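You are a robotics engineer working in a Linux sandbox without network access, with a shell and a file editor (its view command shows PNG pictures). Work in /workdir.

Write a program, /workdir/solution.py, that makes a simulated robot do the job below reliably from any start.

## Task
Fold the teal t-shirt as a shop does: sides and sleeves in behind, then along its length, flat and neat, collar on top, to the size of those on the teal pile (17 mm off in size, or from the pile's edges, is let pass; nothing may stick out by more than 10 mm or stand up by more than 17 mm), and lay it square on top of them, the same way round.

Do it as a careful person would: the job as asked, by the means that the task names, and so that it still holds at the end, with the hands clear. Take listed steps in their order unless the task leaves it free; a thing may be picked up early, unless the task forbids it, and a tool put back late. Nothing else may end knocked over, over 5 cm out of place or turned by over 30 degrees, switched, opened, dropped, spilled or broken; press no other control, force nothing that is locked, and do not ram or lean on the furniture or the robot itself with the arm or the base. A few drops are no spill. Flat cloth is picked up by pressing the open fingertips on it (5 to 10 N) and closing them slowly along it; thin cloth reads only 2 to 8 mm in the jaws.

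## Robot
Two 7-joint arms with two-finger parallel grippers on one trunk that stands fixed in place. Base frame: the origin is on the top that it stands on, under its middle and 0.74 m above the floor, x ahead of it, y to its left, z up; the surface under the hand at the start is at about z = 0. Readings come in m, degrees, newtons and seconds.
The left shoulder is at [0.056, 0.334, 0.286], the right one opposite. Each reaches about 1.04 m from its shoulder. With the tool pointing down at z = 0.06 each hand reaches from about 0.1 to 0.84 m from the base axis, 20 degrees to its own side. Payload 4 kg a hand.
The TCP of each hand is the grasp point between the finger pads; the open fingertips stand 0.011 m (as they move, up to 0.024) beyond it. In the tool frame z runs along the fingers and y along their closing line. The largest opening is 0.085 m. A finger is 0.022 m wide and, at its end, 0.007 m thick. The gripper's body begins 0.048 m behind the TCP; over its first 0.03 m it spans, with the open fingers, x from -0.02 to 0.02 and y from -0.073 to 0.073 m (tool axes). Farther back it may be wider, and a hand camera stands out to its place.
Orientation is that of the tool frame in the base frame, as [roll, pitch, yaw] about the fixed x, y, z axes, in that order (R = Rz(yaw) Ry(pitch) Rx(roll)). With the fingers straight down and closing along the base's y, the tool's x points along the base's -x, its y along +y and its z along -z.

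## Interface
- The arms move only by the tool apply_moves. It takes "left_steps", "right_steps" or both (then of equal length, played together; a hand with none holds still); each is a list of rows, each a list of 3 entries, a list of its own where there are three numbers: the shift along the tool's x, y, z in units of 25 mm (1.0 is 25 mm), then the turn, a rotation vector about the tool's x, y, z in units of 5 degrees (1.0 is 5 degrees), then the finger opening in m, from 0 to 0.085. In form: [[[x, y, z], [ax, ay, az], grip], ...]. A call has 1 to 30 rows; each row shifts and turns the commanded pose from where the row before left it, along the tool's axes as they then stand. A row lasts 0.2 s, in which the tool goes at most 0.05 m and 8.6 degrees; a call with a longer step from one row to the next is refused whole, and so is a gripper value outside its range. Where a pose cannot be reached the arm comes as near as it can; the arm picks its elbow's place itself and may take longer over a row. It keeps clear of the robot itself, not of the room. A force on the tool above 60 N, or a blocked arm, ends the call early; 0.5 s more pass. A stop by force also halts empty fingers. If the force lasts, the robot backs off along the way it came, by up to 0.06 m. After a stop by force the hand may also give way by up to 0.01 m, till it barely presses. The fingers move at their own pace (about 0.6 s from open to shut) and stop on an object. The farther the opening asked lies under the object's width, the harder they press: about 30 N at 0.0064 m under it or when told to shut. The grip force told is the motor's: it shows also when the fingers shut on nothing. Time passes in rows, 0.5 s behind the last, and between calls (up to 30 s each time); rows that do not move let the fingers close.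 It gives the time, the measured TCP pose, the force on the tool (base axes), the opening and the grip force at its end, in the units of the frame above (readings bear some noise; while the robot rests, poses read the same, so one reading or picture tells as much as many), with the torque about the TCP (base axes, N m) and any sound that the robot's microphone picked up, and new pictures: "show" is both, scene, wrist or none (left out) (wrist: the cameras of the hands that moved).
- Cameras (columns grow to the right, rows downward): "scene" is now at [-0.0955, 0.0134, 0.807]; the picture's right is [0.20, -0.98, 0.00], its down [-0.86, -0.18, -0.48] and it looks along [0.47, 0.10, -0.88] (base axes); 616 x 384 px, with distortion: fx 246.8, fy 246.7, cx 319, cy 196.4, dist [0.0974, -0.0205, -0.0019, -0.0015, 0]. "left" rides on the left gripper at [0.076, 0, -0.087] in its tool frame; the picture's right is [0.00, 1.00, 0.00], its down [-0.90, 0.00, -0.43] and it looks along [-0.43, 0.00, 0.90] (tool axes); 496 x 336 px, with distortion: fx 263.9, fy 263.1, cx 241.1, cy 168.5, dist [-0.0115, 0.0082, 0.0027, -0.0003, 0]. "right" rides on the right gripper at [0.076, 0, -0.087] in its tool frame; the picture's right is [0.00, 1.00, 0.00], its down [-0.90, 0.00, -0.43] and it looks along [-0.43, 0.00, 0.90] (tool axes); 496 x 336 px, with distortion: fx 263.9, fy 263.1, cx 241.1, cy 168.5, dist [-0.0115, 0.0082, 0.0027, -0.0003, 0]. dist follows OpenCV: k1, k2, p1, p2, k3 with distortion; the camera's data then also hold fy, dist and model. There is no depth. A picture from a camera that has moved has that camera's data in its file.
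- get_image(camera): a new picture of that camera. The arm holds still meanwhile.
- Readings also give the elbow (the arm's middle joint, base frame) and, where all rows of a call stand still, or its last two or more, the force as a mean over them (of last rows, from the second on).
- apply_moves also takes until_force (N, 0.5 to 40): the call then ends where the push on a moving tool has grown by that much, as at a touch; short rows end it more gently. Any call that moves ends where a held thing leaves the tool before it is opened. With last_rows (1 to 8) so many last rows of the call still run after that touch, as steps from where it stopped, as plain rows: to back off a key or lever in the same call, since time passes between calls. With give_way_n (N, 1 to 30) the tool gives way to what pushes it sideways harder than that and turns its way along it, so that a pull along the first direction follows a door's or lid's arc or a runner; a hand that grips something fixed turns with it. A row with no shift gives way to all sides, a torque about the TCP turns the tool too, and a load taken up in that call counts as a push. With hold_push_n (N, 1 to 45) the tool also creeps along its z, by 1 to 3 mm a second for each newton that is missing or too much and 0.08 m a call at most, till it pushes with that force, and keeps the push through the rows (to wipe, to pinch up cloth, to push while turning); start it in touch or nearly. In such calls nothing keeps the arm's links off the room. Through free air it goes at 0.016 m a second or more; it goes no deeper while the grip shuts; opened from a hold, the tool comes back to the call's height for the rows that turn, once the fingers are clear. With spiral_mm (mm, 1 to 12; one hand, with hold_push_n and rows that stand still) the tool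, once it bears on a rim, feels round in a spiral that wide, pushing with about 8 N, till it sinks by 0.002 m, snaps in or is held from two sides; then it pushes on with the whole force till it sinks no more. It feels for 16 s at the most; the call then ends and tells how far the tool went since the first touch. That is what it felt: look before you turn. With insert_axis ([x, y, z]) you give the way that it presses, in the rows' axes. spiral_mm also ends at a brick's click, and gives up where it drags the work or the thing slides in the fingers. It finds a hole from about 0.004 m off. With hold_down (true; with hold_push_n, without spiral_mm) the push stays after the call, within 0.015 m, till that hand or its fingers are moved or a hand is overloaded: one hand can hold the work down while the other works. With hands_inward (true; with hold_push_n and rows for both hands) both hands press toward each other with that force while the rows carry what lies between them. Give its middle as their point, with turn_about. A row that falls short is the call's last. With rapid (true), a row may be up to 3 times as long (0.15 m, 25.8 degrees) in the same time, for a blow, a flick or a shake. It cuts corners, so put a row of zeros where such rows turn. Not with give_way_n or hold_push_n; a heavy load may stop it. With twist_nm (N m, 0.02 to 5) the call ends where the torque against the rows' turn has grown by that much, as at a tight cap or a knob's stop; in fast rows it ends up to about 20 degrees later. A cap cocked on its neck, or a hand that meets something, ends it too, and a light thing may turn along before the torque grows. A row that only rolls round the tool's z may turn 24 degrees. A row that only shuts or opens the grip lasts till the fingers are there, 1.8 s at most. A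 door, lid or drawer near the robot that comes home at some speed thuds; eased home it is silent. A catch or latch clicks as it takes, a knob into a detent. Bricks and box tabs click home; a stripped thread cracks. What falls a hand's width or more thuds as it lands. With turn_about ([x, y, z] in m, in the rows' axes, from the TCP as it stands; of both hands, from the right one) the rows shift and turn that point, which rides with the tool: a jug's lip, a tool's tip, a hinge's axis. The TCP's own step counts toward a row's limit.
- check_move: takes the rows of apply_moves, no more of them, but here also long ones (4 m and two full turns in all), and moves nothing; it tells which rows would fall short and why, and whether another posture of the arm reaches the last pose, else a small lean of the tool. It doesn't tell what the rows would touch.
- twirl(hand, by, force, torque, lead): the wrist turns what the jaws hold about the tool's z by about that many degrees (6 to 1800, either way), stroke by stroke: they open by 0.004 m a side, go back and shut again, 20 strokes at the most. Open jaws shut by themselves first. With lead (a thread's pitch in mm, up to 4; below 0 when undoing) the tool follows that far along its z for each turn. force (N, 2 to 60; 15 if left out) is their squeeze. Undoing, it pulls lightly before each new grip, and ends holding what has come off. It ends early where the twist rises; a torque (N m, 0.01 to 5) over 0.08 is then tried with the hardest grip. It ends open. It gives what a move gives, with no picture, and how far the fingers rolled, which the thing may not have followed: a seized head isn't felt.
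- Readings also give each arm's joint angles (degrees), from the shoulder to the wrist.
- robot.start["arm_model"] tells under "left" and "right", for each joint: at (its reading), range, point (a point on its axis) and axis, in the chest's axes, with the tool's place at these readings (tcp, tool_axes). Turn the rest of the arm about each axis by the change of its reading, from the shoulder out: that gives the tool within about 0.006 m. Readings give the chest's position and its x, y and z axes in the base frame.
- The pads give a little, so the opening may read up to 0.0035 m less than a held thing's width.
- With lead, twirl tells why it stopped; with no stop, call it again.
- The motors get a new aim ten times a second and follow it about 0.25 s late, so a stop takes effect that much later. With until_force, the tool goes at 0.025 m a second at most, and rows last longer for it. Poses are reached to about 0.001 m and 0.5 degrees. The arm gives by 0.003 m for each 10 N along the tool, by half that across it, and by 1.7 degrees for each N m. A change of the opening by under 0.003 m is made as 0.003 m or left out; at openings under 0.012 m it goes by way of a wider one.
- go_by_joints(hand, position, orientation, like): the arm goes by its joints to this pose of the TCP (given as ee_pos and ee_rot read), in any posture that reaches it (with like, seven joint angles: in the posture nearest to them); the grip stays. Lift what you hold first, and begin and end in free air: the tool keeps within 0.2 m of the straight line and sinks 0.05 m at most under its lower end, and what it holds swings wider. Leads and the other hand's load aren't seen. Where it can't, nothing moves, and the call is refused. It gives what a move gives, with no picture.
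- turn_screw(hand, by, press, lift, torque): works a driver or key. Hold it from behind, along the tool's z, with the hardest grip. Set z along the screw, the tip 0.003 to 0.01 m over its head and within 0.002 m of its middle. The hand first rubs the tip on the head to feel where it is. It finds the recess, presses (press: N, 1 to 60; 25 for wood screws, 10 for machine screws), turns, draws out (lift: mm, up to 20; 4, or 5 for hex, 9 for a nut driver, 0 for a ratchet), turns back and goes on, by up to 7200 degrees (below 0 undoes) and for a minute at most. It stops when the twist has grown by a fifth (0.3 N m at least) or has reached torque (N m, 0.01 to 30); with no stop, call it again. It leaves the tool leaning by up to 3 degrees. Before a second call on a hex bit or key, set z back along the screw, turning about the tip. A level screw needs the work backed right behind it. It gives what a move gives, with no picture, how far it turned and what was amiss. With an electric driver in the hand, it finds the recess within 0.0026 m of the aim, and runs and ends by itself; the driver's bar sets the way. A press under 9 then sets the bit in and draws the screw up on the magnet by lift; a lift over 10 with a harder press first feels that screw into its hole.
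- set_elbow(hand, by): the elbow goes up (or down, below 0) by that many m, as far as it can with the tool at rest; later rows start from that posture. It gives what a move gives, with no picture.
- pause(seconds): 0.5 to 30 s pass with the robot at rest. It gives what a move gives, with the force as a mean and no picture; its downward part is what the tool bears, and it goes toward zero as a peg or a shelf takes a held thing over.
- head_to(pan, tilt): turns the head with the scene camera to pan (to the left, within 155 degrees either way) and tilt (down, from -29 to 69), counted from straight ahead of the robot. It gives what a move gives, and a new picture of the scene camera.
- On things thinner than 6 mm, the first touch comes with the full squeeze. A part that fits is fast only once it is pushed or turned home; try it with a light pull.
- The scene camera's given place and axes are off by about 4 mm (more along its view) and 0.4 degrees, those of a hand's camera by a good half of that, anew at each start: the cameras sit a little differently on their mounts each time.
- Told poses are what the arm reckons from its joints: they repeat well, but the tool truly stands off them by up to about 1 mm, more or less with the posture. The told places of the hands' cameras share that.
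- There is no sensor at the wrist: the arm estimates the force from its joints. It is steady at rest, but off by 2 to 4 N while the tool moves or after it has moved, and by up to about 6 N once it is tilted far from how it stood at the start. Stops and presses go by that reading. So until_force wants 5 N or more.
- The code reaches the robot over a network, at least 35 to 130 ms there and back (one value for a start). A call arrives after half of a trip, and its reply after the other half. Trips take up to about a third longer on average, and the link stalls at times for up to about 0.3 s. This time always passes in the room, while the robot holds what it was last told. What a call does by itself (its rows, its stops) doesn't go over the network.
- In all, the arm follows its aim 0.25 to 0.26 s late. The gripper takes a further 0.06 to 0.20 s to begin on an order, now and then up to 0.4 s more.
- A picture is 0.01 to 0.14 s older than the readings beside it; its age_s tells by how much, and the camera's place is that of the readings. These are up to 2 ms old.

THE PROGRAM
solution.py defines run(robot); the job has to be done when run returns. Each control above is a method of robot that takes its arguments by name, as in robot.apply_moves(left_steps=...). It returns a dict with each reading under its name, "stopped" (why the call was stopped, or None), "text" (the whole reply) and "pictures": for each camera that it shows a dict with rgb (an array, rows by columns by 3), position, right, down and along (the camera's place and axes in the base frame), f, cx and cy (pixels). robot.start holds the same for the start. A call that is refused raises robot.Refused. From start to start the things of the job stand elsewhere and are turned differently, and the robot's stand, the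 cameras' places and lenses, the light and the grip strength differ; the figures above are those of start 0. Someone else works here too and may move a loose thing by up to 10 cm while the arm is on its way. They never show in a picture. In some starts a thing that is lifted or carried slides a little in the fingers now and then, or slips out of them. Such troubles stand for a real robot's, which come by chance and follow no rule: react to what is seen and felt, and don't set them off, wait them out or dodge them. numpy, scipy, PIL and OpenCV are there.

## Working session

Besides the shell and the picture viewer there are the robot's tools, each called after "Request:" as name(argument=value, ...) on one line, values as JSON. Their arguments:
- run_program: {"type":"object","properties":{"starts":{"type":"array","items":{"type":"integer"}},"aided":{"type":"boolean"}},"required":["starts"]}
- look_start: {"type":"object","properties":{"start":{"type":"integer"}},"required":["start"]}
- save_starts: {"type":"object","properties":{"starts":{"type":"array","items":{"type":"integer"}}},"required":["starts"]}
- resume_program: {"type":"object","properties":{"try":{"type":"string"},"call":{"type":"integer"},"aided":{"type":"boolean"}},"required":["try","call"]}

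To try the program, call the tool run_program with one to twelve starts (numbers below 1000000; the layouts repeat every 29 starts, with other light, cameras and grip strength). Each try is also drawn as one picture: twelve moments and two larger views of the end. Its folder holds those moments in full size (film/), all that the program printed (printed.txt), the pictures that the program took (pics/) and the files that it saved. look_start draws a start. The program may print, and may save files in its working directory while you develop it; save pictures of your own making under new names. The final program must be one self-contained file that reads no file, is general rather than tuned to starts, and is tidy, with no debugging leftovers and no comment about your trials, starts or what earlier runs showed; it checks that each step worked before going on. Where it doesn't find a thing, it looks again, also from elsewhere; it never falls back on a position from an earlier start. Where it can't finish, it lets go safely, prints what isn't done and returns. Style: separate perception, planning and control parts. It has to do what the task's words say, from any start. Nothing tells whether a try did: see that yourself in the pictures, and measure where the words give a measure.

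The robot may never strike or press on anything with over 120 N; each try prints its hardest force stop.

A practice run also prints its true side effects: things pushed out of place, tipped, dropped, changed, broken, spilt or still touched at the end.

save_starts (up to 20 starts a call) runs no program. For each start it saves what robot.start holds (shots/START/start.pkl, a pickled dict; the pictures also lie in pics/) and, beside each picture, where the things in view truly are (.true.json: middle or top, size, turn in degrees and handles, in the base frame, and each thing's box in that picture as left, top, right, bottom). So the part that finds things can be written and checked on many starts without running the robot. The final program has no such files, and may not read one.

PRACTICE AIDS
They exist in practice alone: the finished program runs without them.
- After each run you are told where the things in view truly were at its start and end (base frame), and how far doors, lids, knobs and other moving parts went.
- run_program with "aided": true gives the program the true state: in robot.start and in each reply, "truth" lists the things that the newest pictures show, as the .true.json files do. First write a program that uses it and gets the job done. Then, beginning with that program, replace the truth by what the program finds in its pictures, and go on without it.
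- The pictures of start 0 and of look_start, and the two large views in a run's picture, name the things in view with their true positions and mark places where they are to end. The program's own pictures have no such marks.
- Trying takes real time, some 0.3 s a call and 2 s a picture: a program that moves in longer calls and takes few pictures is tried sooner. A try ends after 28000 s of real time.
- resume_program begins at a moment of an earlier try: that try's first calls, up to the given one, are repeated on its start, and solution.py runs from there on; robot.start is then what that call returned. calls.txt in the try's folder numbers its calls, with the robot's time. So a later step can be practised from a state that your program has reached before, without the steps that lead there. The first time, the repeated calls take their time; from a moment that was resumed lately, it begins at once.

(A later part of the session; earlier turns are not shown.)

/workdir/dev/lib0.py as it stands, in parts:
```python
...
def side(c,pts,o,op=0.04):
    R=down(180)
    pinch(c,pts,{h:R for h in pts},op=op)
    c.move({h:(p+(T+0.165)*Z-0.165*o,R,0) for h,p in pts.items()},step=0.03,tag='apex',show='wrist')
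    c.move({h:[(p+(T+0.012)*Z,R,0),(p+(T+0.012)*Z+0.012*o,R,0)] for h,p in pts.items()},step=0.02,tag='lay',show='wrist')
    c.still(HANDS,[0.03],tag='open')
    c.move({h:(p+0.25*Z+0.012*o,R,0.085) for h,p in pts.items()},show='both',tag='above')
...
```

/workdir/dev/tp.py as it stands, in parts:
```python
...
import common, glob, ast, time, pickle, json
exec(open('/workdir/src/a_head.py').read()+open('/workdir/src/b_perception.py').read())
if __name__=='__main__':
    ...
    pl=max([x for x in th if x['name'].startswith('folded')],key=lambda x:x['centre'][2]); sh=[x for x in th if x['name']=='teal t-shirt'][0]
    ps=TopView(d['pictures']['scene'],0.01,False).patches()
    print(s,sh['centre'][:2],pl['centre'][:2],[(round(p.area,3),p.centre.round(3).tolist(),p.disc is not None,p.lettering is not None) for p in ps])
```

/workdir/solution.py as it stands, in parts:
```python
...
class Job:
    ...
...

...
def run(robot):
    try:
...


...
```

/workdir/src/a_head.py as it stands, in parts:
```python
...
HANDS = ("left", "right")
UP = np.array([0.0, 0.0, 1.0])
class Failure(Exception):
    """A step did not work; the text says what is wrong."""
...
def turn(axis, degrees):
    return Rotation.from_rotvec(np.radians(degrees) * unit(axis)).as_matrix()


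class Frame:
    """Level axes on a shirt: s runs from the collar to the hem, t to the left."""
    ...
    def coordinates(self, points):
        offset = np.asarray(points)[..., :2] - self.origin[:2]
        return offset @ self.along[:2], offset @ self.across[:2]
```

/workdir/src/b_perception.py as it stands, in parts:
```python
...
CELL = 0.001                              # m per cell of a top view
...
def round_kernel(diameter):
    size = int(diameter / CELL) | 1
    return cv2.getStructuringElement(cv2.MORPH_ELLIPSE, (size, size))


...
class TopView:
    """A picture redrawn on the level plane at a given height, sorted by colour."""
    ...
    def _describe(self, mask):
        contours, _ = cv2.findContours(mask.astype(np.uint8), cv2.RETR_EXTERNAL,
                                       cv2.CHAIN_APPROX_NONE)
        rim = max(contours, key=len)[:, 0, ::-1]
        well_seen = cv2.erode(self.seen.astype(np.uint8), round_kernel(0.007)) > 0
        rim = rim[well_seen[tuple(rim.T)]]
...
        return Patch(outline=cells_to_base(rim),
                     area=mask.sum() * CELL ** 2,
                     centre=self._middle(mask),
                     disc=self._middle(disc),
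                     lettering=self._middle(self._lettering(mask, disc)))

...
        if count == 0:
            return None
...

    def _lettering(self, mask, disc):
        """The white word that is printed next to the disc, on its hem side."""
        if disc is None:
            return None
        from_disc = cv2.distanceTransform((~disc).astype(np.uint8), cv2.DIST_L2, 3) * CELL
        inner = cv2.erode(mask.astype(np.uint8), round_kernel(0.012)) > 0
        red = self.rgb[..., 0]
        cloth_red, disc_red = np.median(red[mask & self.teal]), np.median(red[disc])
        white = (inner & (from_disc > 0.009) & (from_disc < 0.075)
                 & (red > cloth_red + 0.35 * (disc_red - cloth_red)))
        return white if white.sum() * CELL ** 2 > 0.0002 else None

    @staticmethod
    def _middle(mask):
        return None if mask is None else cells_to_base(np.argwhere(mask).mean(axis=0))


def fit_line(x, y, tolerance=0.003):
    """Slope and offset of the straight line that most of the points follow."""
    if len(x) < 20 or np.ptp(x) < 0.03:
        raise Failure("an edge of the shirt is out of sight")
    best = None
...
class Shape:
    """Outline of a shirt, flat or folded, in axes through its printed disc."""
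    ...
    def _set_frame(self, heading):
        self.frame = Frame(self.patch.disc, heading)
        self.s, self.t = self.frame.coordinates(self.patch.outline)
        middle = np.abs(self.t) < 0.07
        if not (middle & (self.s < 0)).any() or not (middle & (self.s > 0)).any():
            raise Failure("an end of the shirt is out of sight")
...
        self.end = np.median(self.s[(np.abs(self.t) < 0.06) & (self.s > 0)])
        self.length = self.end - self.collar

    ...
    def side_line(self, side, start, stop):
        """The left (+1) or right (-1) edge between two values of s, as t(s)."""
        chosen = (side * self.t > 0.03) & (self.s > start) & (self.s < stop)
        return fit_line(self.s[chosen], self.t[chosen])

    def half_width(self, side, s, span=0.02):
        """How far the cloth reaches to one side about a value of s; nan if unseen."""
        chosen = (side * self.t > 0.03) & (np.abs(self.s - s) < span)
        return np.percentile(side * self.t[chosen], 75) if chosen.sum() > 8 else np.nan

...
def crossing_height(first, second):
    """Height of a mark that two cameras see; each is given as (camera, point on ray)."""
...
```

```bash
cd /workdir && python3 - <<'E'
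import re
p='src/b_perception.py'; s=open(p).read()
s=s.replace('''        self.yellow = (np.minimum(red, green) - blue) / (np.maximum(red, green) + 10) > 0.1
''','')
s=s.replace('''        disc = self._largest_blob(self.yellow & mask, 0.001)
''','''        disc = self._disc(mask)
''')
s=s.replace('''    @staticmethod
    def _largest_blob(mask, least_area):
        labels, count = ndimage.label(mask)
        if count == 0:
            return None
        blob = labels == 1 + np.argmax(np.bincount(labels[mask])[1:])
        return blob if blob.sum() * CELL ** 2 >= least_area else None

''','')
s=s.replace('''    def _lettering(self, mask, disc):''','''    def _disc(self, mask):
        """The disc printed on the chest: the widest island of another colour."""
        islands = cv2.morphologyEx((mask & ~self.teal).astype(np.uint8), cv2.MORPH_OPEN,
                                   round_kernel(0.04))
        labels, count = ndimage.label(islands)
        if count == 0:
            return None
        return labels == 1 + np.argmax(np.bincount(labels.ravel())[1:])

    def _lettering(self, mask, disc):''')
s=s.replace('''        self.collar = np.mean([self.s[middle & (side * self.t > 0)].min() for side in (1, -1)])
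''','''        self.collar = np.percentile(self.s[middle & (self.s < 0)], 2)
''')
open(p,'w').write(s)
E
cat > src/c_planning.py <<'E'
# --------------------------------------------------------------------------
# Planning
# --------------------------------------------------------------------------

OPEN, SHUT = 0.085, 0.0
FINGER_WIDTH = 0.022
CAMERA_MOUNT = np.array([0.076, 0.0, -0.087])
FINGERS_DOWN = np.diag([-1.0, 1.0, -1.0])

SIDE_OPENING, SIDE_PUSH = 0.06, 8.0       # wide enough to gather front and back
SIDE_DRAPE = 0.155                        # m up and inward: the sleeve hangs free
SIDE_AT_SHOULDER, SIDE_AT_HEM = 0.05, 0.02    # pinches, m from the shirt's ends
SHOULDER_TAPER = 0.004                    # the shoulders spread a little in the air
SIDE_ALLOWANCE = 0.0

MIDDLE_OPENING, MIDDLE_PUSH = 0.05, 7.0
MIDDLE_INSET = 0.022                      # pinches, m from the strip's edges
MIDDLE_ALLOWANCE = 0.010                  # cloth taken up by the bend of the fold
FAR_HAND_LEAN = 45.0                      # lets the farther arm reach over the pile
LAY_SHORT = 0.018                         # the gathered ridge unrolls this far

CREASE_PITCH, CREASE_INSET, CREASE_DEPTH = 0.025, 0.006, 0.004

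Pose = namedtuple("Pose", "position rotation opening")
Pile = namedtuple("Pile", "frame length width top disc")


def fingertip_length(opening):
    """How far the fingertips stand beyond the TCP; they swing forward as they shut."""
    return np.sqrt(0.057 ** 2 - (opening / 2 - 0.0053) ** 2) - 0.0328


def pointing_down(yaw):
    """Fingers down; at yaw 180 they close along y and the camera is on the far side."""
    return turn(UP, yaw) @ FINGERS_DOWN


def fingertips_at(point, rotation, opening):
    """The pose that has the fingertips' end over a point and their lowest corner level with it."""
    corner = FINGER_WIDTH / 2 * abs(rotation[2, 0])
    return Pose(point - fingertip_length(opening) * rotation[:, 2] + corner * UP,
                rotation, opening)


class Reach:
    """What an arm can reach, judged by the distance from its shoulder to its wrist."""

    def __init__(self, start, hand):
        model = start["arm_model"][hand]
        joints = np.asarray(model["point"], float)
        self.shoulder = (np.asarray(start["chest position"])
                         + joints[1] @ np.asarray(start["chest axes"]))
        self.hand_length = np.linalg.norm(np.asarray(model["tcp"]) - joints[5])
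        self.arm_length = (np.linalg.norm(joints[3] - joints[1])
                           + np.linalg.norm(joints[5] - joints[3]))

    def stretch(self, pose):
        wrist = pose.position - self.hand_length * pose.rotation[:, 2]
        return np.linalg.norm(wrist - self.shoulder) / self.arm_length

    def leaned(self, point, rotation, opening, axis=None):
        """The fingertips at a point, the hand leaned to the shoulder as far as needed."""
        toward = np.cross(-rotation[:, 2], self.shoulder - point)
        axis = toward if axis is None else axis * np.sign(axis @ toward)
        for degrees in range(0, 52, 2):
            pose = fingertips_at(point, turn(axis, degrees) @ rotation, opening)
            if self.stretch(pose) <= 0.955:
                break
        return pose


def look_pose(reach, frame, far_edge, height):
    """The hand camera over a thing, with the thing's far edge near the picture's top."""
    for tilt in range(0, 26, 2):
        rotation = pointing_down(frame.heading + 180) @ turn(np.array([0, 1.0, 0]), tilt)
        camera = frame.point(far_edge - 0.8 * height * np.tan(np.radians(tilt)), 0, height)
        pose = Pose(camera - rotation @ CAMERA_MOUNT, rotation, OPEN)
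        if reach.stretch(pose) <= 0.83:
            break
    return pose


Drape = namedtuple("Drape", "hover touch carry lay release")


def side_fold_line(shape, side, width, other_side_done):
    """The two points, at the shoulder and at the hem, by which one side is folded in."""
    points = []
    for s, taper in ((shape.collar + SIDE_AT_SHOULDER, SHOULDER_TAPER),
                     (shape.end - SIDE_AT_HEM, 0.0)):
        half = width / 2 - taper
        if other_side_done:
            edge = np.polyval(shape.side_line(-side, shape.collar + 0.04, shape.end - 0.01), s)
            half += np.clip(half - abs(edge), -0.012, 0.012)
        points.append(shape.frame.point(s, side * (half + SIDE_ALLOWANCE)))
    return points


def plan_side_fold(reach, point, frame, side):
    """One hand's part in draping a side of the shirt underneath."""
    outward = side * frame.across
    upright = pointing_down(frame.heading + 180)
    pinch = reach.leaned(point, upright, SIDE_OPENING, axis=frame.across).rotation

    def at(out, up, opening=SHUT):
        return reach.leaned(point + out * outward + up * UP, pinch, opening)

    return Drape(hover=[at(0, 0.10, SIDE_OPENING)],
                 touch=[fingertips_at(point + 0.004 * UP, pinch, SIDE_OPENING)],
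                 carry=[at(-SIDE_DRAPE * k, SIDE_DRAPE * k) for k in (0.5, 1.0)],
                 lay=[at(-SIDE_DRAPE / 2, SIDE_DRAPE / 2 + 0.006), at(0, 0.012),
                      at(0.012, 0.012)],
                 release=[at(0.012, 0.012, 0.025), at(0.05, 0.018, 0.025),
                          at(0.05, 0.10, 0.025)])


def plan_length_fold(reach, shape, pile, side, lean):
    """One hand's part in lifting the strip by its middle and draping it onto the pile."""
    fold = shape.collar + pile.length + MIDDLE_ALLOWANCE
    left, right = (shape.half_width(k, fold, 0.03) for k in (1, -1))
    offset = side * ((left + right) / 2 - MIDDLE_INSET)
    point = shape.frame.point(fold, (left - right) / 2 + offset)
    hang = max(shape.end - fold, fold - shape.collar)

    def grip(frame, pitch=0.0):
        return (turn(frame.across, pitch) @ turn(frame.along, -side * lean)
                @ pointing_down(frame.heading + 90))

    def on_table(up, opening=SHUT):
        return reach.leaned(point + up * UP, grip(shape.frame), opening,
                            axis=shape.frame.along)

    def on_pile(back, up, pitch, opening=SHUT):
        place = pile.frame.point(pile.length / 2 - LAY_SHORT - back, offset, pile.top + up)
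        return reach.leaned(place, grip(pile.frame, pitch), opening)

    run = hang - 0.015
    return Drape(hover=[on_table(0.10, MIDDLE_OPENING)],
                 touch=[on_table(0.004, MIDDLE_OPENING)],
                 carry=[on_table(hang + 0.04), on_pile(run, hang + 0.01, 0)],
                 lay=[on_pile(run, run - 0.005, 0), on_pile(run / 2 + 0.012, run / 2 + 0.008, 10),
                      on_pile(0.025, 0.02, 20), on_pile(0, 0.02, 20)],
                 release=[on_pile(0, 0.02, 20, 0.03), on_pile(-0.03, 0.04, 20, 0.03),
                          on_pile(-0.03, 0.16, 0, 0.03)])


def plan_creasing(reach, points, heading, clearance=0.028):
    """Press the shut fingertips down on each point in turn."""
    way = []
    for point in points:
        rotation = reach.leaned(point, pointing_down(heading + 180), SHUT).rotation
        above = fingertips_at(point + clearance * UP, rotation, SHUT)
        below = fingertips_at(point - CREASE_DEPTH * UP, rotation, SHUT)
        way += [above, below, below, above]
    return way


def crease_points(shape, side):
    """Points just inside a side fold, from the hem to the shoulder."""
    start, stop = shape.collar + 0.035, shape.end - 0.012
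    stations = np.linspace(stop, start, int(round((stop - start) / CREASE_PITCH)) + 1)
    halves = np.array([shape.half_width(side, s, 0.012) for s in stations])
    known = np.isfinite(halves)
    halves = np.interp(-stations, -stations[known], halves[known])
    return [shape.frame.point(s, side * (half - CREASE_INSET))
            for s, half in zip(stations, halves)]


E
cat > src/d_control.py <<'E'
# --------------------------------------------------------------------------
# Control
# --------------------------------------------------------------------------

ROWS_PER_CALL = 30
HELD_GAP = 0.0012                         # m between the jaws with cloth in them
ELBOW_OUT = [-45, 35, -80, 95, 35, 80, -40]


class Slipped(Failure):
    """The cloth left a hand."""


def rows_between(start, poses):
    """Rows for apply_moves: each one a step in the axes of the pose before it."""
    rows = []
    for before, pose in zip([start] + poses, poses):
        shift = before.rotation.T @ (pose.position - before.position)
        twist = Rotation.from_matrix(before.rotation.T @ pose.rotation).as_rotvec(degrees=True)
        rows.append([(shift / 0.025).tolist(), (twist / 5).tolist(), float(pose.opening)])
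    return rows


def subdivide(starts, ways, step, degrees=8.0):
    """Cut the hands' ways into rows, so that they pass their waypoints together."""
    paths = {hand: [] for hand in ways}
    here = dict(starts)
    for waypoints in zip(*ways.values()):
        goals = dict(zip(ways, waypoints))
        twists = {hand: Rotation.from_matrix(here[hand].rotation.T @ goal.rotation).as_rotvec()
                  for hand, goal in goals.items()}
        count = int(np.ceil(max(
            max(np.linalg.norm(goal.position - here[hand].position) / step,
                np.degrees(np.linalg.norm(twists[hand])) / degrees, 1e-3)
            for hand, goal in goals.items())))
        for hand, goal in goals.items():
            start = here[hand]
            paths[hand] += [
                Pose(start.position + share * (goal.position - start.position),
                     start.rotation @ Rotation.from_rotvec(share * twists[hand]).as_matrix(),
                     goal.opening)
                for share in np.arange(1, count + 1) / count]
        here = goals
    return paths


class Arms:
    """Moves the two hands and checks that they went where they were told."""

    def __init__(self, robot):
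        self.robot = robot
        self.reading = robot.start
        self.opening = dict.fromkeys(HANDS, OPEN)
        self.reach = {hand: Reach(robot.start, hand) for hand in HANDS}

    def pose(self, hand):
        rotation = Rotation.from_euler("xyz", self.reading[hand + "_ee_rot"], degrees=True)
        return Pose(np.array(self.reading[hand + "_ee_pos"], float), rotation.as_matrix(),
                    self.opening[hand])

    def holds(self, hand):
        return self.reading[hand + "_finger_gap"] > HELD_GAP

    def picture(self, camera):
        return self.robot.get_image(camera=camera)["pictures"][camera]

    def can_follow(self, ways):
        steps = {hand + "_steps": rows_between(self.pose(hand), way) for hand, way in ways.items()}
        return "every row is in reach" in self.robot.check_move(**steps)["text"]

    def follow(self, ways, step=0.04, carrying=False):
        """Take the hands through their waypoints; ways maps a hand to a list of poses."""
        starts = {hand: self.pose(hand) for hand in ways}
        paths = subdivide(starts, ways, step)
        rows = {hand: rows_between(starts[hand], path) for hand, path in paths.items()}
        total = len(next(iter(rows.values())))
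        for first in range(0, total, ROWS_PER_CALL):
            last = min(first + ROWS_PER_CALL, total)
            self.reading = self.robot.apply_moves(
                **{hand + "_steps": rows[hand][first:last] for hand in rows})
            for hand, path in paths.items():
                self.opening[hand] = path[last - 1].opening
            if carrying and not all(self.holds(hand) for hand in ways):
                raise Slipped("the cloth slipped out of the fingers")
            if self.reading["stopped"]:
                raise Failure(f"a move was stopped: {self.reading['stopped']}")
            for hand, path in paths.items():
                if np.linalg.norm(self.pose(hand).position - path[last - 1].position) > 0.02:
                    raise Failure(f"the {hand} hand could not reach its place")

    def pinch(self, hands, push):
        """Press the open fingertips on the cloth and close them slowly along it."""
        opening = self.opening[hands[0]]
        gaps = [opening] * 3 + list(np.arange(opening - 0.005, 0.011, -0.005)) + [SHUT] * 3
        growth = np.diff([fingertip_length(gap) for gap in [opening] + gaps])
        steps = {}
        for hand in hands:
            upward = self.pose(hand).rotation.T @ UP
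            forward = self.pose(hand).rotation[:, 2]
            steps[hand + "_steps"] = [
                [[0.0, 0.0, float(0.001 - grown / 0.025)], [0.0, 0.0, 0.0], float(gap)]
                for gap, grown in zip(gaps, growth)]
            self.opening[hand] = SHUT
        self.reading = self.robot.apply_moves(hold_push_n=push, **steps)
        return all(self.holds(hand) for hand in hands)

    def swing_to(self, hand, pose, like=ELBOW_OUT):
        """Go to a pose in free air by the joints, with the elbow out to the side."""
        angles = Rotation.from_matrix(pose.rotation).as_euler("xyz", degrees=True)
        self.reading = self.robot.go_by_joints(
            hand=hand, position=pose.position.tolist(), orientation=angles.tolist(), like=like)


E
cat > src/e_job.py <<'E'
# --------------------------------------------------------------------------
# The job
# --------------------------------------------------------------------------

SIDE_OF = {"left": 1, "right": -1}
HAND_ON = {1: "left", -1: "right"}
CLOTH_HEIGHT = 0.004
SIZE_ALLOWANCE = 0.006


def rest_pose(hand, yaw=180.0):
    return Pose(np.array([0.42, SIDE_OF[hand] * 0.33, 0.26]), pointing_down(yaw), OPEN)


class Job:
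    def __init__(self, robot):
        self.robot = robot
        self.arms = Arms(robot)
        self.shirt = None
        self.pile = None

    def find_things(self):
        patches = TopView(self.robot.start["pictures"]["scene"], 0.01, on_hand=False).patches()
        shirt, pile = patches[:2]
        return shirt.centre, pile.centre

    def view_from(self, hand, pose, height):
        self.arms.follow({hand: [pose]})
        return self.arms.picture(hand)

    def measure_pile(self, centre):
        reach = self.arms.reach["right"]
        frame, top = Frame(centre, 0.0), 0.035
        rays = []
        for k in range(2):
            pose = look_pose(reach, frame, 0.13, 0.40)
            if k == 0:
                pose = pose._replace(position=pose.position + [0, 0.13, 0])
            picture = self.view_from("right", pose, top)
            view = TopView(picture, top)
            patch = min(view.patches(), key=lambda p: np.linalg.norm(p.centre - centre))
            shape = Shape(patch)
            rays.append((view.camera, np.append(patch.disc, top)))
            frame = Frame(shape.frame.point((shape.end + shape.collar) / 2, 0), shape.frame.heading)
        top = crossing_height(*rays)
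        view = TopView(picture, top - 0.005)
        shape = Shape(min(view.patches(), key=lambda p: np.linalg.norm(p.centre - centre)))
        s = (shape.end + shape.collar) / 2
        left, right = (shape.half_width(k, s, 0.07) for k in (1, -1))
        self.pile = Pile(Frame(shape.frame.point(s, (left - right) / 2), shape.frame.heading),
                         shape.length + SIZE_ALLOWANCE, left + right + SIZE_ALLOWANCE,
                         top + 0.006, shape.patch.disc)
        self.arms.follow({"right": [rest_pose("right")]})

    def measure_shirt(self, hand, frame, far_edge):
        pose = look_pose(self.arms.reach[hand], frame, far_edge - 0.005, 0.42)
        view = TopView(self.view_from(hand, pose, CLOTH_HEIGHT), CLOTH_HEIGHT)
        self.shirt = Shape(view.patches()[0])

    def look_again(self, hand):
        self.measure_shirt(hand, self.shirt.frame, self.shirt.end)

    def drape(self, plans, push):
        arms = self.arms
        stage = lambda name: {hand: getattr(plan, name) for hand, plan in plans.items()}
        arms.follow(stage("hover"))
        arms.follow(stage("touch"))
        if not arms.pinch(list(plans), push):
            raise Failure("the fingers did not catch the cloth")
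        arms.follow(stage("carry"), step=0.03, carrying=True)
        arms.follow(stage("lay"), step=0.022, carrying=True)
        arms.follow(stage("release"), step=0.022)

    def fold_side(self, side, other_side_done):
        far, near = HAND_ON[side], HAND_ON[-side]
        points = side_fold_line(self.shirt, side, self.pile.width, other_side_done)
        plans = {hand: plan_side_fold(self.arms.reach[hand], point, self.shirt.frame, side)
                 for hand, point in zip((near, far), points)}
        self.arms.follow({far: plans[far].hover})
        self.drape(plans, SIDE_PUSH)
        self.arms.follow({near: [plans[near].release[-1]._replace(
            position=plans[near].release[-1].position + 0.08 * UP)]})
        self.arms.follow({hand: [rest_pose(hand)] for hand in [near]})
        self.arms.follow({hand: [rest_pose(hand)] for hand in [far]})

    def crease_sides(self):
        ways = {hand: plan_creasing(self.arms.reach[hand], crease_points(self.shirt, SIDE_OF[hand]),
                                    self.shirt.frame.heading) for hand in HANDS}
        raised = lambda pose: pose._replace(position=pose.position + 0.1 * UP)
        self.arms.follow({hand: [raised(way[0])] for hand, way in ways.items()})
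        self.arms.follow(ways)
        self.arms.follow({hand: [raised(way[-1]), rest_pose(hand)] for hand, way in ways.items()})

    def fold_onto_pile(self):
        plans = {hand: plan_length_fold(self.arms.reach[hand], self.shirt, self.pile, SIDE_OF[hand],
                                        FAR_HAND_LEAN if hand == "left" else 0.0) for hand in HANDS}
        self.drape(plans, MIDDLE_PUSH)
        self.arms.follow({"left": [rest_pose("left", 90)]})

    def measure_stack(self):
        pose = look_pose(self.arms.reach["right"], self.pile.frame, 0.13, 0.42)
        view = TopView(self.view_from("right", pose, 0), self.pile.top + 0.012)
        return Shape(min(view.patches(),
                         key=lambda p: np.linalg.norm(p.centre - self.pile.frame.origin[:2])))

    def do(self):
        shirt_centre, pile_centre = self.find_things()
        for hand in HANDS:
            self.arms.swing_to(hand, rest_pose(hand))
        self.measure_pile(pile_centre)
        self.measure_shirt("left", Frame(shirt_centre, 0.0), 0.25)
        self.fold_side(1, False)
        self.look_again("right")
        self.fold_side(-1, True)
        self.look_again("left")
        self.arms.follow({"left": [rest_pose("left")]})
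        self.crease_sides()
        self.look_again("left")
        self.arms.follow({"left": [rest_pose("left")]})
        self.fold_onto_pile()
        self.measure_stack()


def run(robot):
    try:
        Job(robot).do()
    except (Failure, robot.Refused) as failure:
        print("Not done:", failure)
E
cat > dev/hooks.py <<'E'


# ======== DEV HOOKS ========
import time as _time, traceback as _tb, pickle as _pk
_T0=_time.time()
_LOG=open('log.txt','w')
def L(*a):
    print(*a,file=_LOG,flush=True)
def P(*a):
    print(*a); L(*a)
def _wrap_robot(robot):
    class W:
        n=0
        def __getattr__(s,k):
            v=getattr(robot,k)
            if k in('apply_moves','go_by_joints','set_elbow','pause','check_move','get_image','head_to'):
                def f(**kw):
                    r=v(**kw); W.n+=1
                    caller=[x.name for x in _tb.extract_stack()[:-1] if 'solution' in x.filename and x.name not in('run','do','f','g','_run')]
                    if 'left_ee_pos' in r:
                        L(f"#{W.n} [{_time.time()-_T0:.0f}] t={r['t']:.1f} {k} {'/'.join(caller)} stop={r['stopped']}")
                        for h in HANDS:
                            if h+'_steps' in kw or kw.get('hand')==h:
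                                L(f"     {h[0]} p={r[h+'_ee_pos']} F={r[h+'_ft_force']} gap={r[h+'_finger_gap']} j={[round(x) for x in r[h+'_joint angles']]}")
                    else: L(f"#{W.n} {k} {'/'.join(caller)} {r['text'][:300] if k=='check_move' else ''}")
                    if k!='check_move':
                        ex=[l for l in r['text'].split('\n') if l.strip() and not l.startswith(('left_','right_','chest','head','t:','truth'))]
                        if ex and k!='get_image': L('     TEXT',[e[:200] for e in ex])
                    return r
                return f
            return v
    return W()
def _desc(sh):
    ss=[sh.collar+x for x in(0.04,0.1,0.16,0.22,0.3,0.37,0.43) if sh.collar+x<sh.end]
    return 'disc %s hd %.1f col %.0f len %.0f L %s R %s'%((sh.frame.origin[:2]*1000).round().astype(int).tolist(),sh.frame.heading,sh.collar*1000,sh.length*1000,*[' '.join('%.0f'%(1000*sh.half_width(k,s,0.012)) for s in ss) for k in(1,-1)])
def _after(cls,name,fn):
    o=getattr(cls,name)
    def g(self,*a,**k):
        r=o(self,*a,**k); fn(self,r); return r
    setattr(cls,name,g)
_STATE={}
def _pile(j,r):
    p=j.pile; _STATE['pile']=(p.frame.origin,p.frame.heading,p.length,p.width,p.top); _pk.dump(_STATE,open('state.pkl','wb'))
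    L('PILE',p.frame.origin.round(4),'%.1f %.3f x %.3f top %.3f'%(p.frame.heading,p.length,p.width,p.top))
def _stack(j,sh):
    s,t=j.pile.frame.coordinates(sh.patch.outline); d=j.pile.frame.coordinates(sh.frame.origin)
    P('STACK s %.0f..%.0f t %.0f..%.0f disc %.0f %.0f dh %.1f | %s'%(s.min()*1e3,s.max()*1e3,t.min()*1e3,t.max()*1e3,d[0]*1e3,d[1]*1e3,sh.frame.heading-j.pile.frame.heading,_desc(sh)))
_after(Job,'measure_pile',_pile)
_after(Job,'measure_shirt',lambda j,r:P('SHIRT',_desc(j.shirt)))
_after(Job,'measure_stack',_stack)
_run=run
def run(robot):
    key=int(abs(robot.start['left_ee_pos'][0])*1e4+abs(robot.start['right_ee_pos'][1])*1e4)
    try: _vary(robot,key)
    except NameError: pass
    try: _run(_wrap_robot(robot))
    except Exception: P(_tb.format_exc()[-900:])
E
cat > build.sh <<'E'
#!/bin/bash
# build.sh [extra.py] : dev build ; build.sh final : tidy build
cd /workdir
cat src/a_head.py src/b_perception.py src/c_planning.py src/d_control.py src/e_job.py > solution.py
if [ "$1" != final ]; then cat dev/hooks.py >> solution.py; [ -n "$1" ] && cat "$1" >> solution.py; fi
python3 -c "import ast;ast.parse(open('/workdir/solution.py').read())" && wc -l solution.py
E
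chmod +x build.sh; ./build.sh; python3 dev/tp.py | head -16 | cut -c1-200
```

```text
695 solution.py
10 t 0.43 dhead 0.4 disc [0.0226 0.0024] collar -0.1301 end 0.0860 hw [np.float64(0.0885), np.float64(0.0898), np.float64(0.0857), np.float64(0.0863)] area 0.0358
10 t 0.49 dhead 0.4 disc [0.0232 0.0033] collar -0.1287 end 0.0847 hw [np.float64(0.0913), np.float64(0.0882), np.float64(0.0852), np.float64(0.0825)] area 0.0353
  h 0.03313697690425768
  shirt head 3.29 true 2.75 neck [-0.1251 -0.0027] hem [[0.3079, 0.311], [-0.1718, 0.1616]] collar -0.1370 end 0.3067 0.16372898632642058 0.1632742878600889 0.141821
27 t 0.39 dhead 0.4 disc [0.0246 0.0005] collar -0.1299 end 0.0861 hw [np.float64(0.0884), np.float64(0.0903), np.float64(0.0857), np.float64(0.087)] area 0.0362
27 t 0.38 dhead 0.7 disc [0.0234 0.0007] collar -0.1291 end 0.0852 hw [np.float64(0.091), np.float64(0.0886), np.float64(0.0858), np.float64(0.0836)] area 0.0361
  h 0.032781503667004684
  shirt head 0.08 true 0.52 neck [-0.1281 -0.0024] hem [[0.3076, 0.3051], [-0.167, 0.166]] collar -0.1364 end 0.3089 0.1641020145003646 0.1649179563113024 0.143489
9 t 0.39 dhead 0.9 disc [ 0.024  -0.0007] collar -0.1324 end 0.0874 hw [np.float64(0.0905), np.float64(0.0913), np.float64(0.0874), np.float64(0.0878)] area 0.0372
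9 t 0.42 dhead 0.9 disc [ 0.0245 -0.0023] collar -0.1317 end 0.0863 hw [np.float64(0.0932), np.float64(0.0903), np.float64(0.0875), np.float64(0.0847)] area 0.0373
  h 0.0391065685665025
  shirt head -1.33 true -1.55 neck [-0.1254 -0.0012] hem [[0.3086, 0.3099], [-0.1681, 0.164]] collar -0.1387 end 0.3120 0.166437093046083 0.16620535104835765 0.147724
5 t 0.45 dhead 0.5 disc [0.0235 0.0017] collar -0.1296 end 0.0861 hw [np.float64(0.0883), np.float64(0.0892), np.float64(0.0859), np.float64(0.0865)] area 0.0358
5 t 0.43 dhead 1.2 disc [0.0215 0.0023] collar -0.1300 end 0.0840 hw [np.float64(0.0902), np.float64(0.0879), np.float64(0.0852), np.float64(0.0831)] area 0.0356
  h 0.030079804367883878
  shirt head -2.62 true -2.41 neck [-0.1289 -0.0044] hem [[0.3061, 0.3048], [-0.1687, 0.1646]] collar -0.1357 end 0.3077 0.16360657203184809 0.16362698559313937 0.14238199999999998
```

Request:
run_program(starts=[6,10,12,25])

```text
start 6: the program ran to its end; ended at 115 s after 37 calls; force stops 1, the hardest at 60 N; side effects: wash tee is still touched; picture: runs/018_start6/film.png
truly, at the start (base frame, m): teal t-shirt middle [0.384, 0.017, 0.002], its own corners (two of the hem, then the upper outer ends) [[0.615, -0.15, 0.002], [0.616, 0.183, 0.002], [0.27, 0.269, 0.003], [0.269, -0.235, 0.003]], the middle of its top edge [0.181, 0.017, 0.002], 100% lying open; folded teal t-shirt middle [0.383, -0.374, 0.031], turned 94.0 degrees; dye lot cards box middle [0.565, 0.385, 0.03], turned -90.0 degrees; folded teal t-shirt middle [0.371, -0.38, 0.01], turned 91.0 degrees; purple shade leaf middle [0.386, 0.495, 0.016], turned -91.0 degrees; orange shade leaf middle [0.312, 0.495, 0.016], turned -89.0 degrees; leaf rest middle [0.275, 0.495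, 0.007], turned -90.0 degrees; blue shade leaf middle [0.238, 0.495, 0.016], turned -93.0 degrees
truly, at the end (base frame, m): teal t-shirt middle [0.381, 0.023, 0.006], its own corners (two of the hem, then the upper outer ends) [[0.609, -0.031, 0.002], [0.6, 0.089, 0.002], [0.268, -0.003, 0.001], [0.27, 0.071, 0.006]], the middle of its top edge [0.188, 0.005, 0.002], 58% lying open; folded teal t-shirt middle [0.383, -0.374, 0.031], turned 94.0 degrees; folded teal t-shirt middle [0.371, -0.38, 0.01], turned 91.0 degrees; dye lot cards box middle [0.565, 0.385, 0.03], turned -90.0 degrees; purple shade leaf middle [0.386, 0.495, 0.016], turned -91.0 degrees; orange shade leaf middle [0.312, 0.495, 0.016], turned -89.0 degrees; leaf rest middle [0.275, 0.495, 0.007], turned -90.0 degrees; blue shade leaf middle [0.238, 0.495, 0.016], turned -93.0 degrees; yellow shade leaf middle [0.164, 0.495, 0.016], turned -88.0 degrees
SHIRT disc [310, 19] hd -0.3 col -134 len 439 L 128 nan nan nan 163 163 144 R 141 nan nan nan 163 163 144
SHIRT disc [305, 50] hd 1.1 col -130 len 439 L 93 94 90 88 87 88 91 R 155 nan nan 166 167 168 147
SHIRT disc [305, 14] hd -1.3 col -126 len 433 L 109 110 110 111 111 115 106 R 89 85 84 81 86 87 86
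Not done: a move was stopped: stopped in row 8 (right hand): the force on the tool passed its limit at 60 N (the readings are from after the stop); the commanded pose is now the measured one

start 10: the program ran to its end; ended at 121 s after 38 calls; force stops 0; side effects: wash tee is still touched; picture: runs/018_start10/film.png
truly, at the start (base frame, m): teal t-shirt middle [0.364, -0.059, 0.002], its own corners (two of the hem, then the upper outer ends) [[0.603, -0.214, 0.002], [0.587, 0.119, 0.002], [0.237, 0.187, 0.003], [0.262, -0.317, 0.003]], the middle of its top edge [0.161, -0.07, 0.002], 100% lying open; dye lot cards box middle [0.565, 0.335, 0.03], turned -90.0 degrees; folded teal t-shirt middle [0.465, -0.428, 0.031], turned 109.0 degrees; folded teal t-shirt middle [0.457, -0.438, 0.01], turned 106.0 degrees; purple shade leaf middle [0.386, 0.445, 0.016], turned -91.0 degrees; orange shade leaf middle [0.312, 0.445, 0.016], turned -89.0 degrees; leaf rest middle [0.275, 0.445, 0.007], turned -90.0 degrees
truly, at the end (base frame, m): teal t-shirt middle [0.359, -0.05, 0.005], its own corners (two of the hem, then the upper outer ends) [[0.591, -0.076, 0.002], [0.58, 0.028, 0.001], [0.249, -0.097, 0.001], [0.243, -0.003, 0.005]], the middle of its top edge [0.163, -0.071, 0.002], 57% lying open; folded teal t-shirt middle [0.465, -0.428, 0.031], turned 109.0 degrees; folded teal t-shirt middle [0.457, -0.438, 0.01], turned 106.0 degrees; yellow shade leaf middle [0.164, 0.445, 0.016], turned -88.0 degrees; blue shade leaf middle [0.238, 0.445, 0.016], turned -93.0 degrees; leaf rest middle [0.275, 0.445, 0.007], turned -90.0 degrees; orange shade leaf middle [0.312, 0.445, 0.016], turned -89.0 degrees
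SHIRT disc [287, -60] hd 2.9 col -137 len 446 L 134 nan nan nan 165 165 165 R 125 nan nan nan 165 165 165
SHIRT disc [281, -22] hd 4.2 col -130 len 437 L 95 91 88 86 87 87 87 R 154 nan nan 165 166 167 144
SHIRT disc [280, -59] hd 2.9 col -130 len 440 L 103 103 104 106 108 109 108 R 92 88 85 85 91 92 93
Not done: the left hand could not reach its place

start 12: the program ran to its end; ended at 114 s after 37 calls; force stops 1, the hardest at 60 N; side effects: wash tee is still touched; picture: runs/018_start12/film.png
truly, at the start (base frame, m): teal t-shirt middle [0.39, 0.003, 0.002], its own corners (two of the hem, then the upper outer ends) [[0.629, -0.153, 0.002], [0.613, 0.18, 0.002], [0.263, 0.249, 0.003], [0.287, -0.255, 0.003]], the middle of its top edge [0.187, -0.007, 0.002], 100% lying open; folded teal t-shirt middle [0.409, -0.375, 0.031], turned 100.0 degrees; folded teal t-shirt middle [0.398, -0.387, 0.01], turned 98.0 degrees; dye lot cards box middle [0.615, 0.385, 0.03], turned -90.0 degrees; purple shade leaf middle [0.436, 0.495, 0.016], turned -91.0 degrees; orange shade leaf middle [0.362, 0.495, 0.016], turned -89.0 degrees; leaf rest middle [0.325, 0.495, 0.007], turned -90.0 degrees; blue shade leaf middle [0.288, 0.495, 0.016], turned -93.0 degrees; yellow shade leaf middle [0.214, 0.495, 0.016], turned -88.0 degrees
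truly, at the end (base frame, m): teal t-shirt middle [0.39, 0.01, 0.006], its own corners (two of the hem, then the upper outer ends) [[0.622, -0.023, 0.002], [0.611, 0.078, 0.002], [0.278, -0.042, 0.001], [0.277, 0.068, 0.005]], the middle of its top edge [0.196, -0.006, 0.002], 54% lying open; folded teal t-shirt middle [0.409, -0.375, 0.031], turned 100.0 degrees; folded teal t-shirt middle [0.398, -0.387, 0.01], turned 98.0 degrees; orange shade leaf middle [0.362, 0.495, 0.016], turned -89.0 degrees; leaf rest middle [0.325, 0.495, 0.007], turned -90.0 degrees; blue shade leaf middle [0.288, 0.495, 0.016], turned -93.0 degrees; dye lot cards box middle [0.615, 0.385, 0.03], turned -90.0 degrees; purple shade leaf middle [0.436, 0.495, 0.016], turned -91.0 degrees; yellow shade leaf middle [0.214, 0.495, 0.016], turned -88.0 degrees
SHIRT disc [311, 1] hd 2.3 col -135 len 442 L 140 nan nan nan 163 163 141 R 126 nan nan nan 164 164 157
SHIRT disc [317, 39] hd 3.4 col -133 len 442 L 96 93 89 86 83 86 94 R 155 nan nan 167 168 170 150
SHIRT disc [306, 0] hd 0.4 col -127 len 436 L 100 101 100 104 108 111 104 R 80 80 80 81 84 87 88
Not done: a move was stopped: stopped in row 20 (left hand): the force on the tool passed its limit at 60 N (the readings are from after the stop); the commanded pose is now the measured one

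start 25: the program ran to its end; ended at 118 s after 38 calls; force stops 1, the hardest at 60 N; side effects: wash tee is still touched; picture: runs/018_start25/film.png
truly, at the start (base frame, m): teal t-shirt middle [0.399, -0.001, 0.002], its own corners (two of the hem, then the upper outer ends) [[0.645, -0.146, 0.002], [0.614, 0.186, 0.002], [0.262, 0.24, 0.003], [0.307, -0.262, 0.003]], the middle of its top edge [0.197, -0.019, 0.002], 100% lying open; folded teal t-shirt middle [0.439, -0.364, 0.031], turned 100.0 degrees; dye lot cards box middle [0.565, 0.385, 0.03], turned -90.0 degrees; folded teal t-shirt middle [0.428, -0.376, 0.01], turned 98.0 degrees; purple shade leaf middle [0.386, 0.495, 0.016], turned -91.0 degrees; orange shade leaf middle [0.312, 0.495, 0.016], turned -89.0 degrees; leaf rest middle [0.275, 0.495, 0.007], turned -90.0 degrees; blue shade leaf middle [0.238, 0.495, 0.016], turned -93.0 degrees
truly, at the end (base frame, m): teal t-shirt middle [0.397, 0.005, 0.005], its own corners (two of the hem, then the upper outer ends) [[0.633, -0.037, 0.002], [0.612, 0.099, 0.001], [0.291, -0.051, 0.001], [0.28, 0.036, 0.005]], the middle of its top edge [0.203, -0.025, 0.002], 59% lying open; folded teal t-shirt middle [0.439, -0.364, 0.031], turned 100.0 degrees; folded teal t-shirt middle [0.428, -0.376, 0.01], turned 98.0 degrees; blue shade leaf middle [0.238, 0.495, 0.016], turned -93.0 degrees; leaf rest middle [0.275, 0.495, 0.007], turned -90.0 degrees; orange shade leaf middle [0.312, 0.495, 0.016], turned -89.0 degrees; yellow shade leaf middle [0.164, 0.495, 0.016], turned -88.0 degrees; purple shade leaf middle [0.386, 0.495, 0.016], turned -91.0 degrees; dye lot cards box middle [0.565, 0.385, 0.03], turned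 -90.0 degrees
SHIRT disc [322, -8] hd 5.1 col -138 len 448 L 150 nan nan nan 166 166 166 R nan nan nan nan 167 167 167
SHIRT disc [314, 29] hd 6.6 col -132 len 442 L 95 93 90 nan 89 88 92 R 157 nan nan 166 167 167 148
SHIRT disc [318, -7] hd 5.7 col -131 len 442 L 101 102 102 106 110 111 118 R 97 96 94 97 98 103 103
Not done: a move was stopped: stopped in row 6 (left hand): the force on the tool passed its limit at 60 N (the readings are from after the stop); the commanded pose is now the measured one
```

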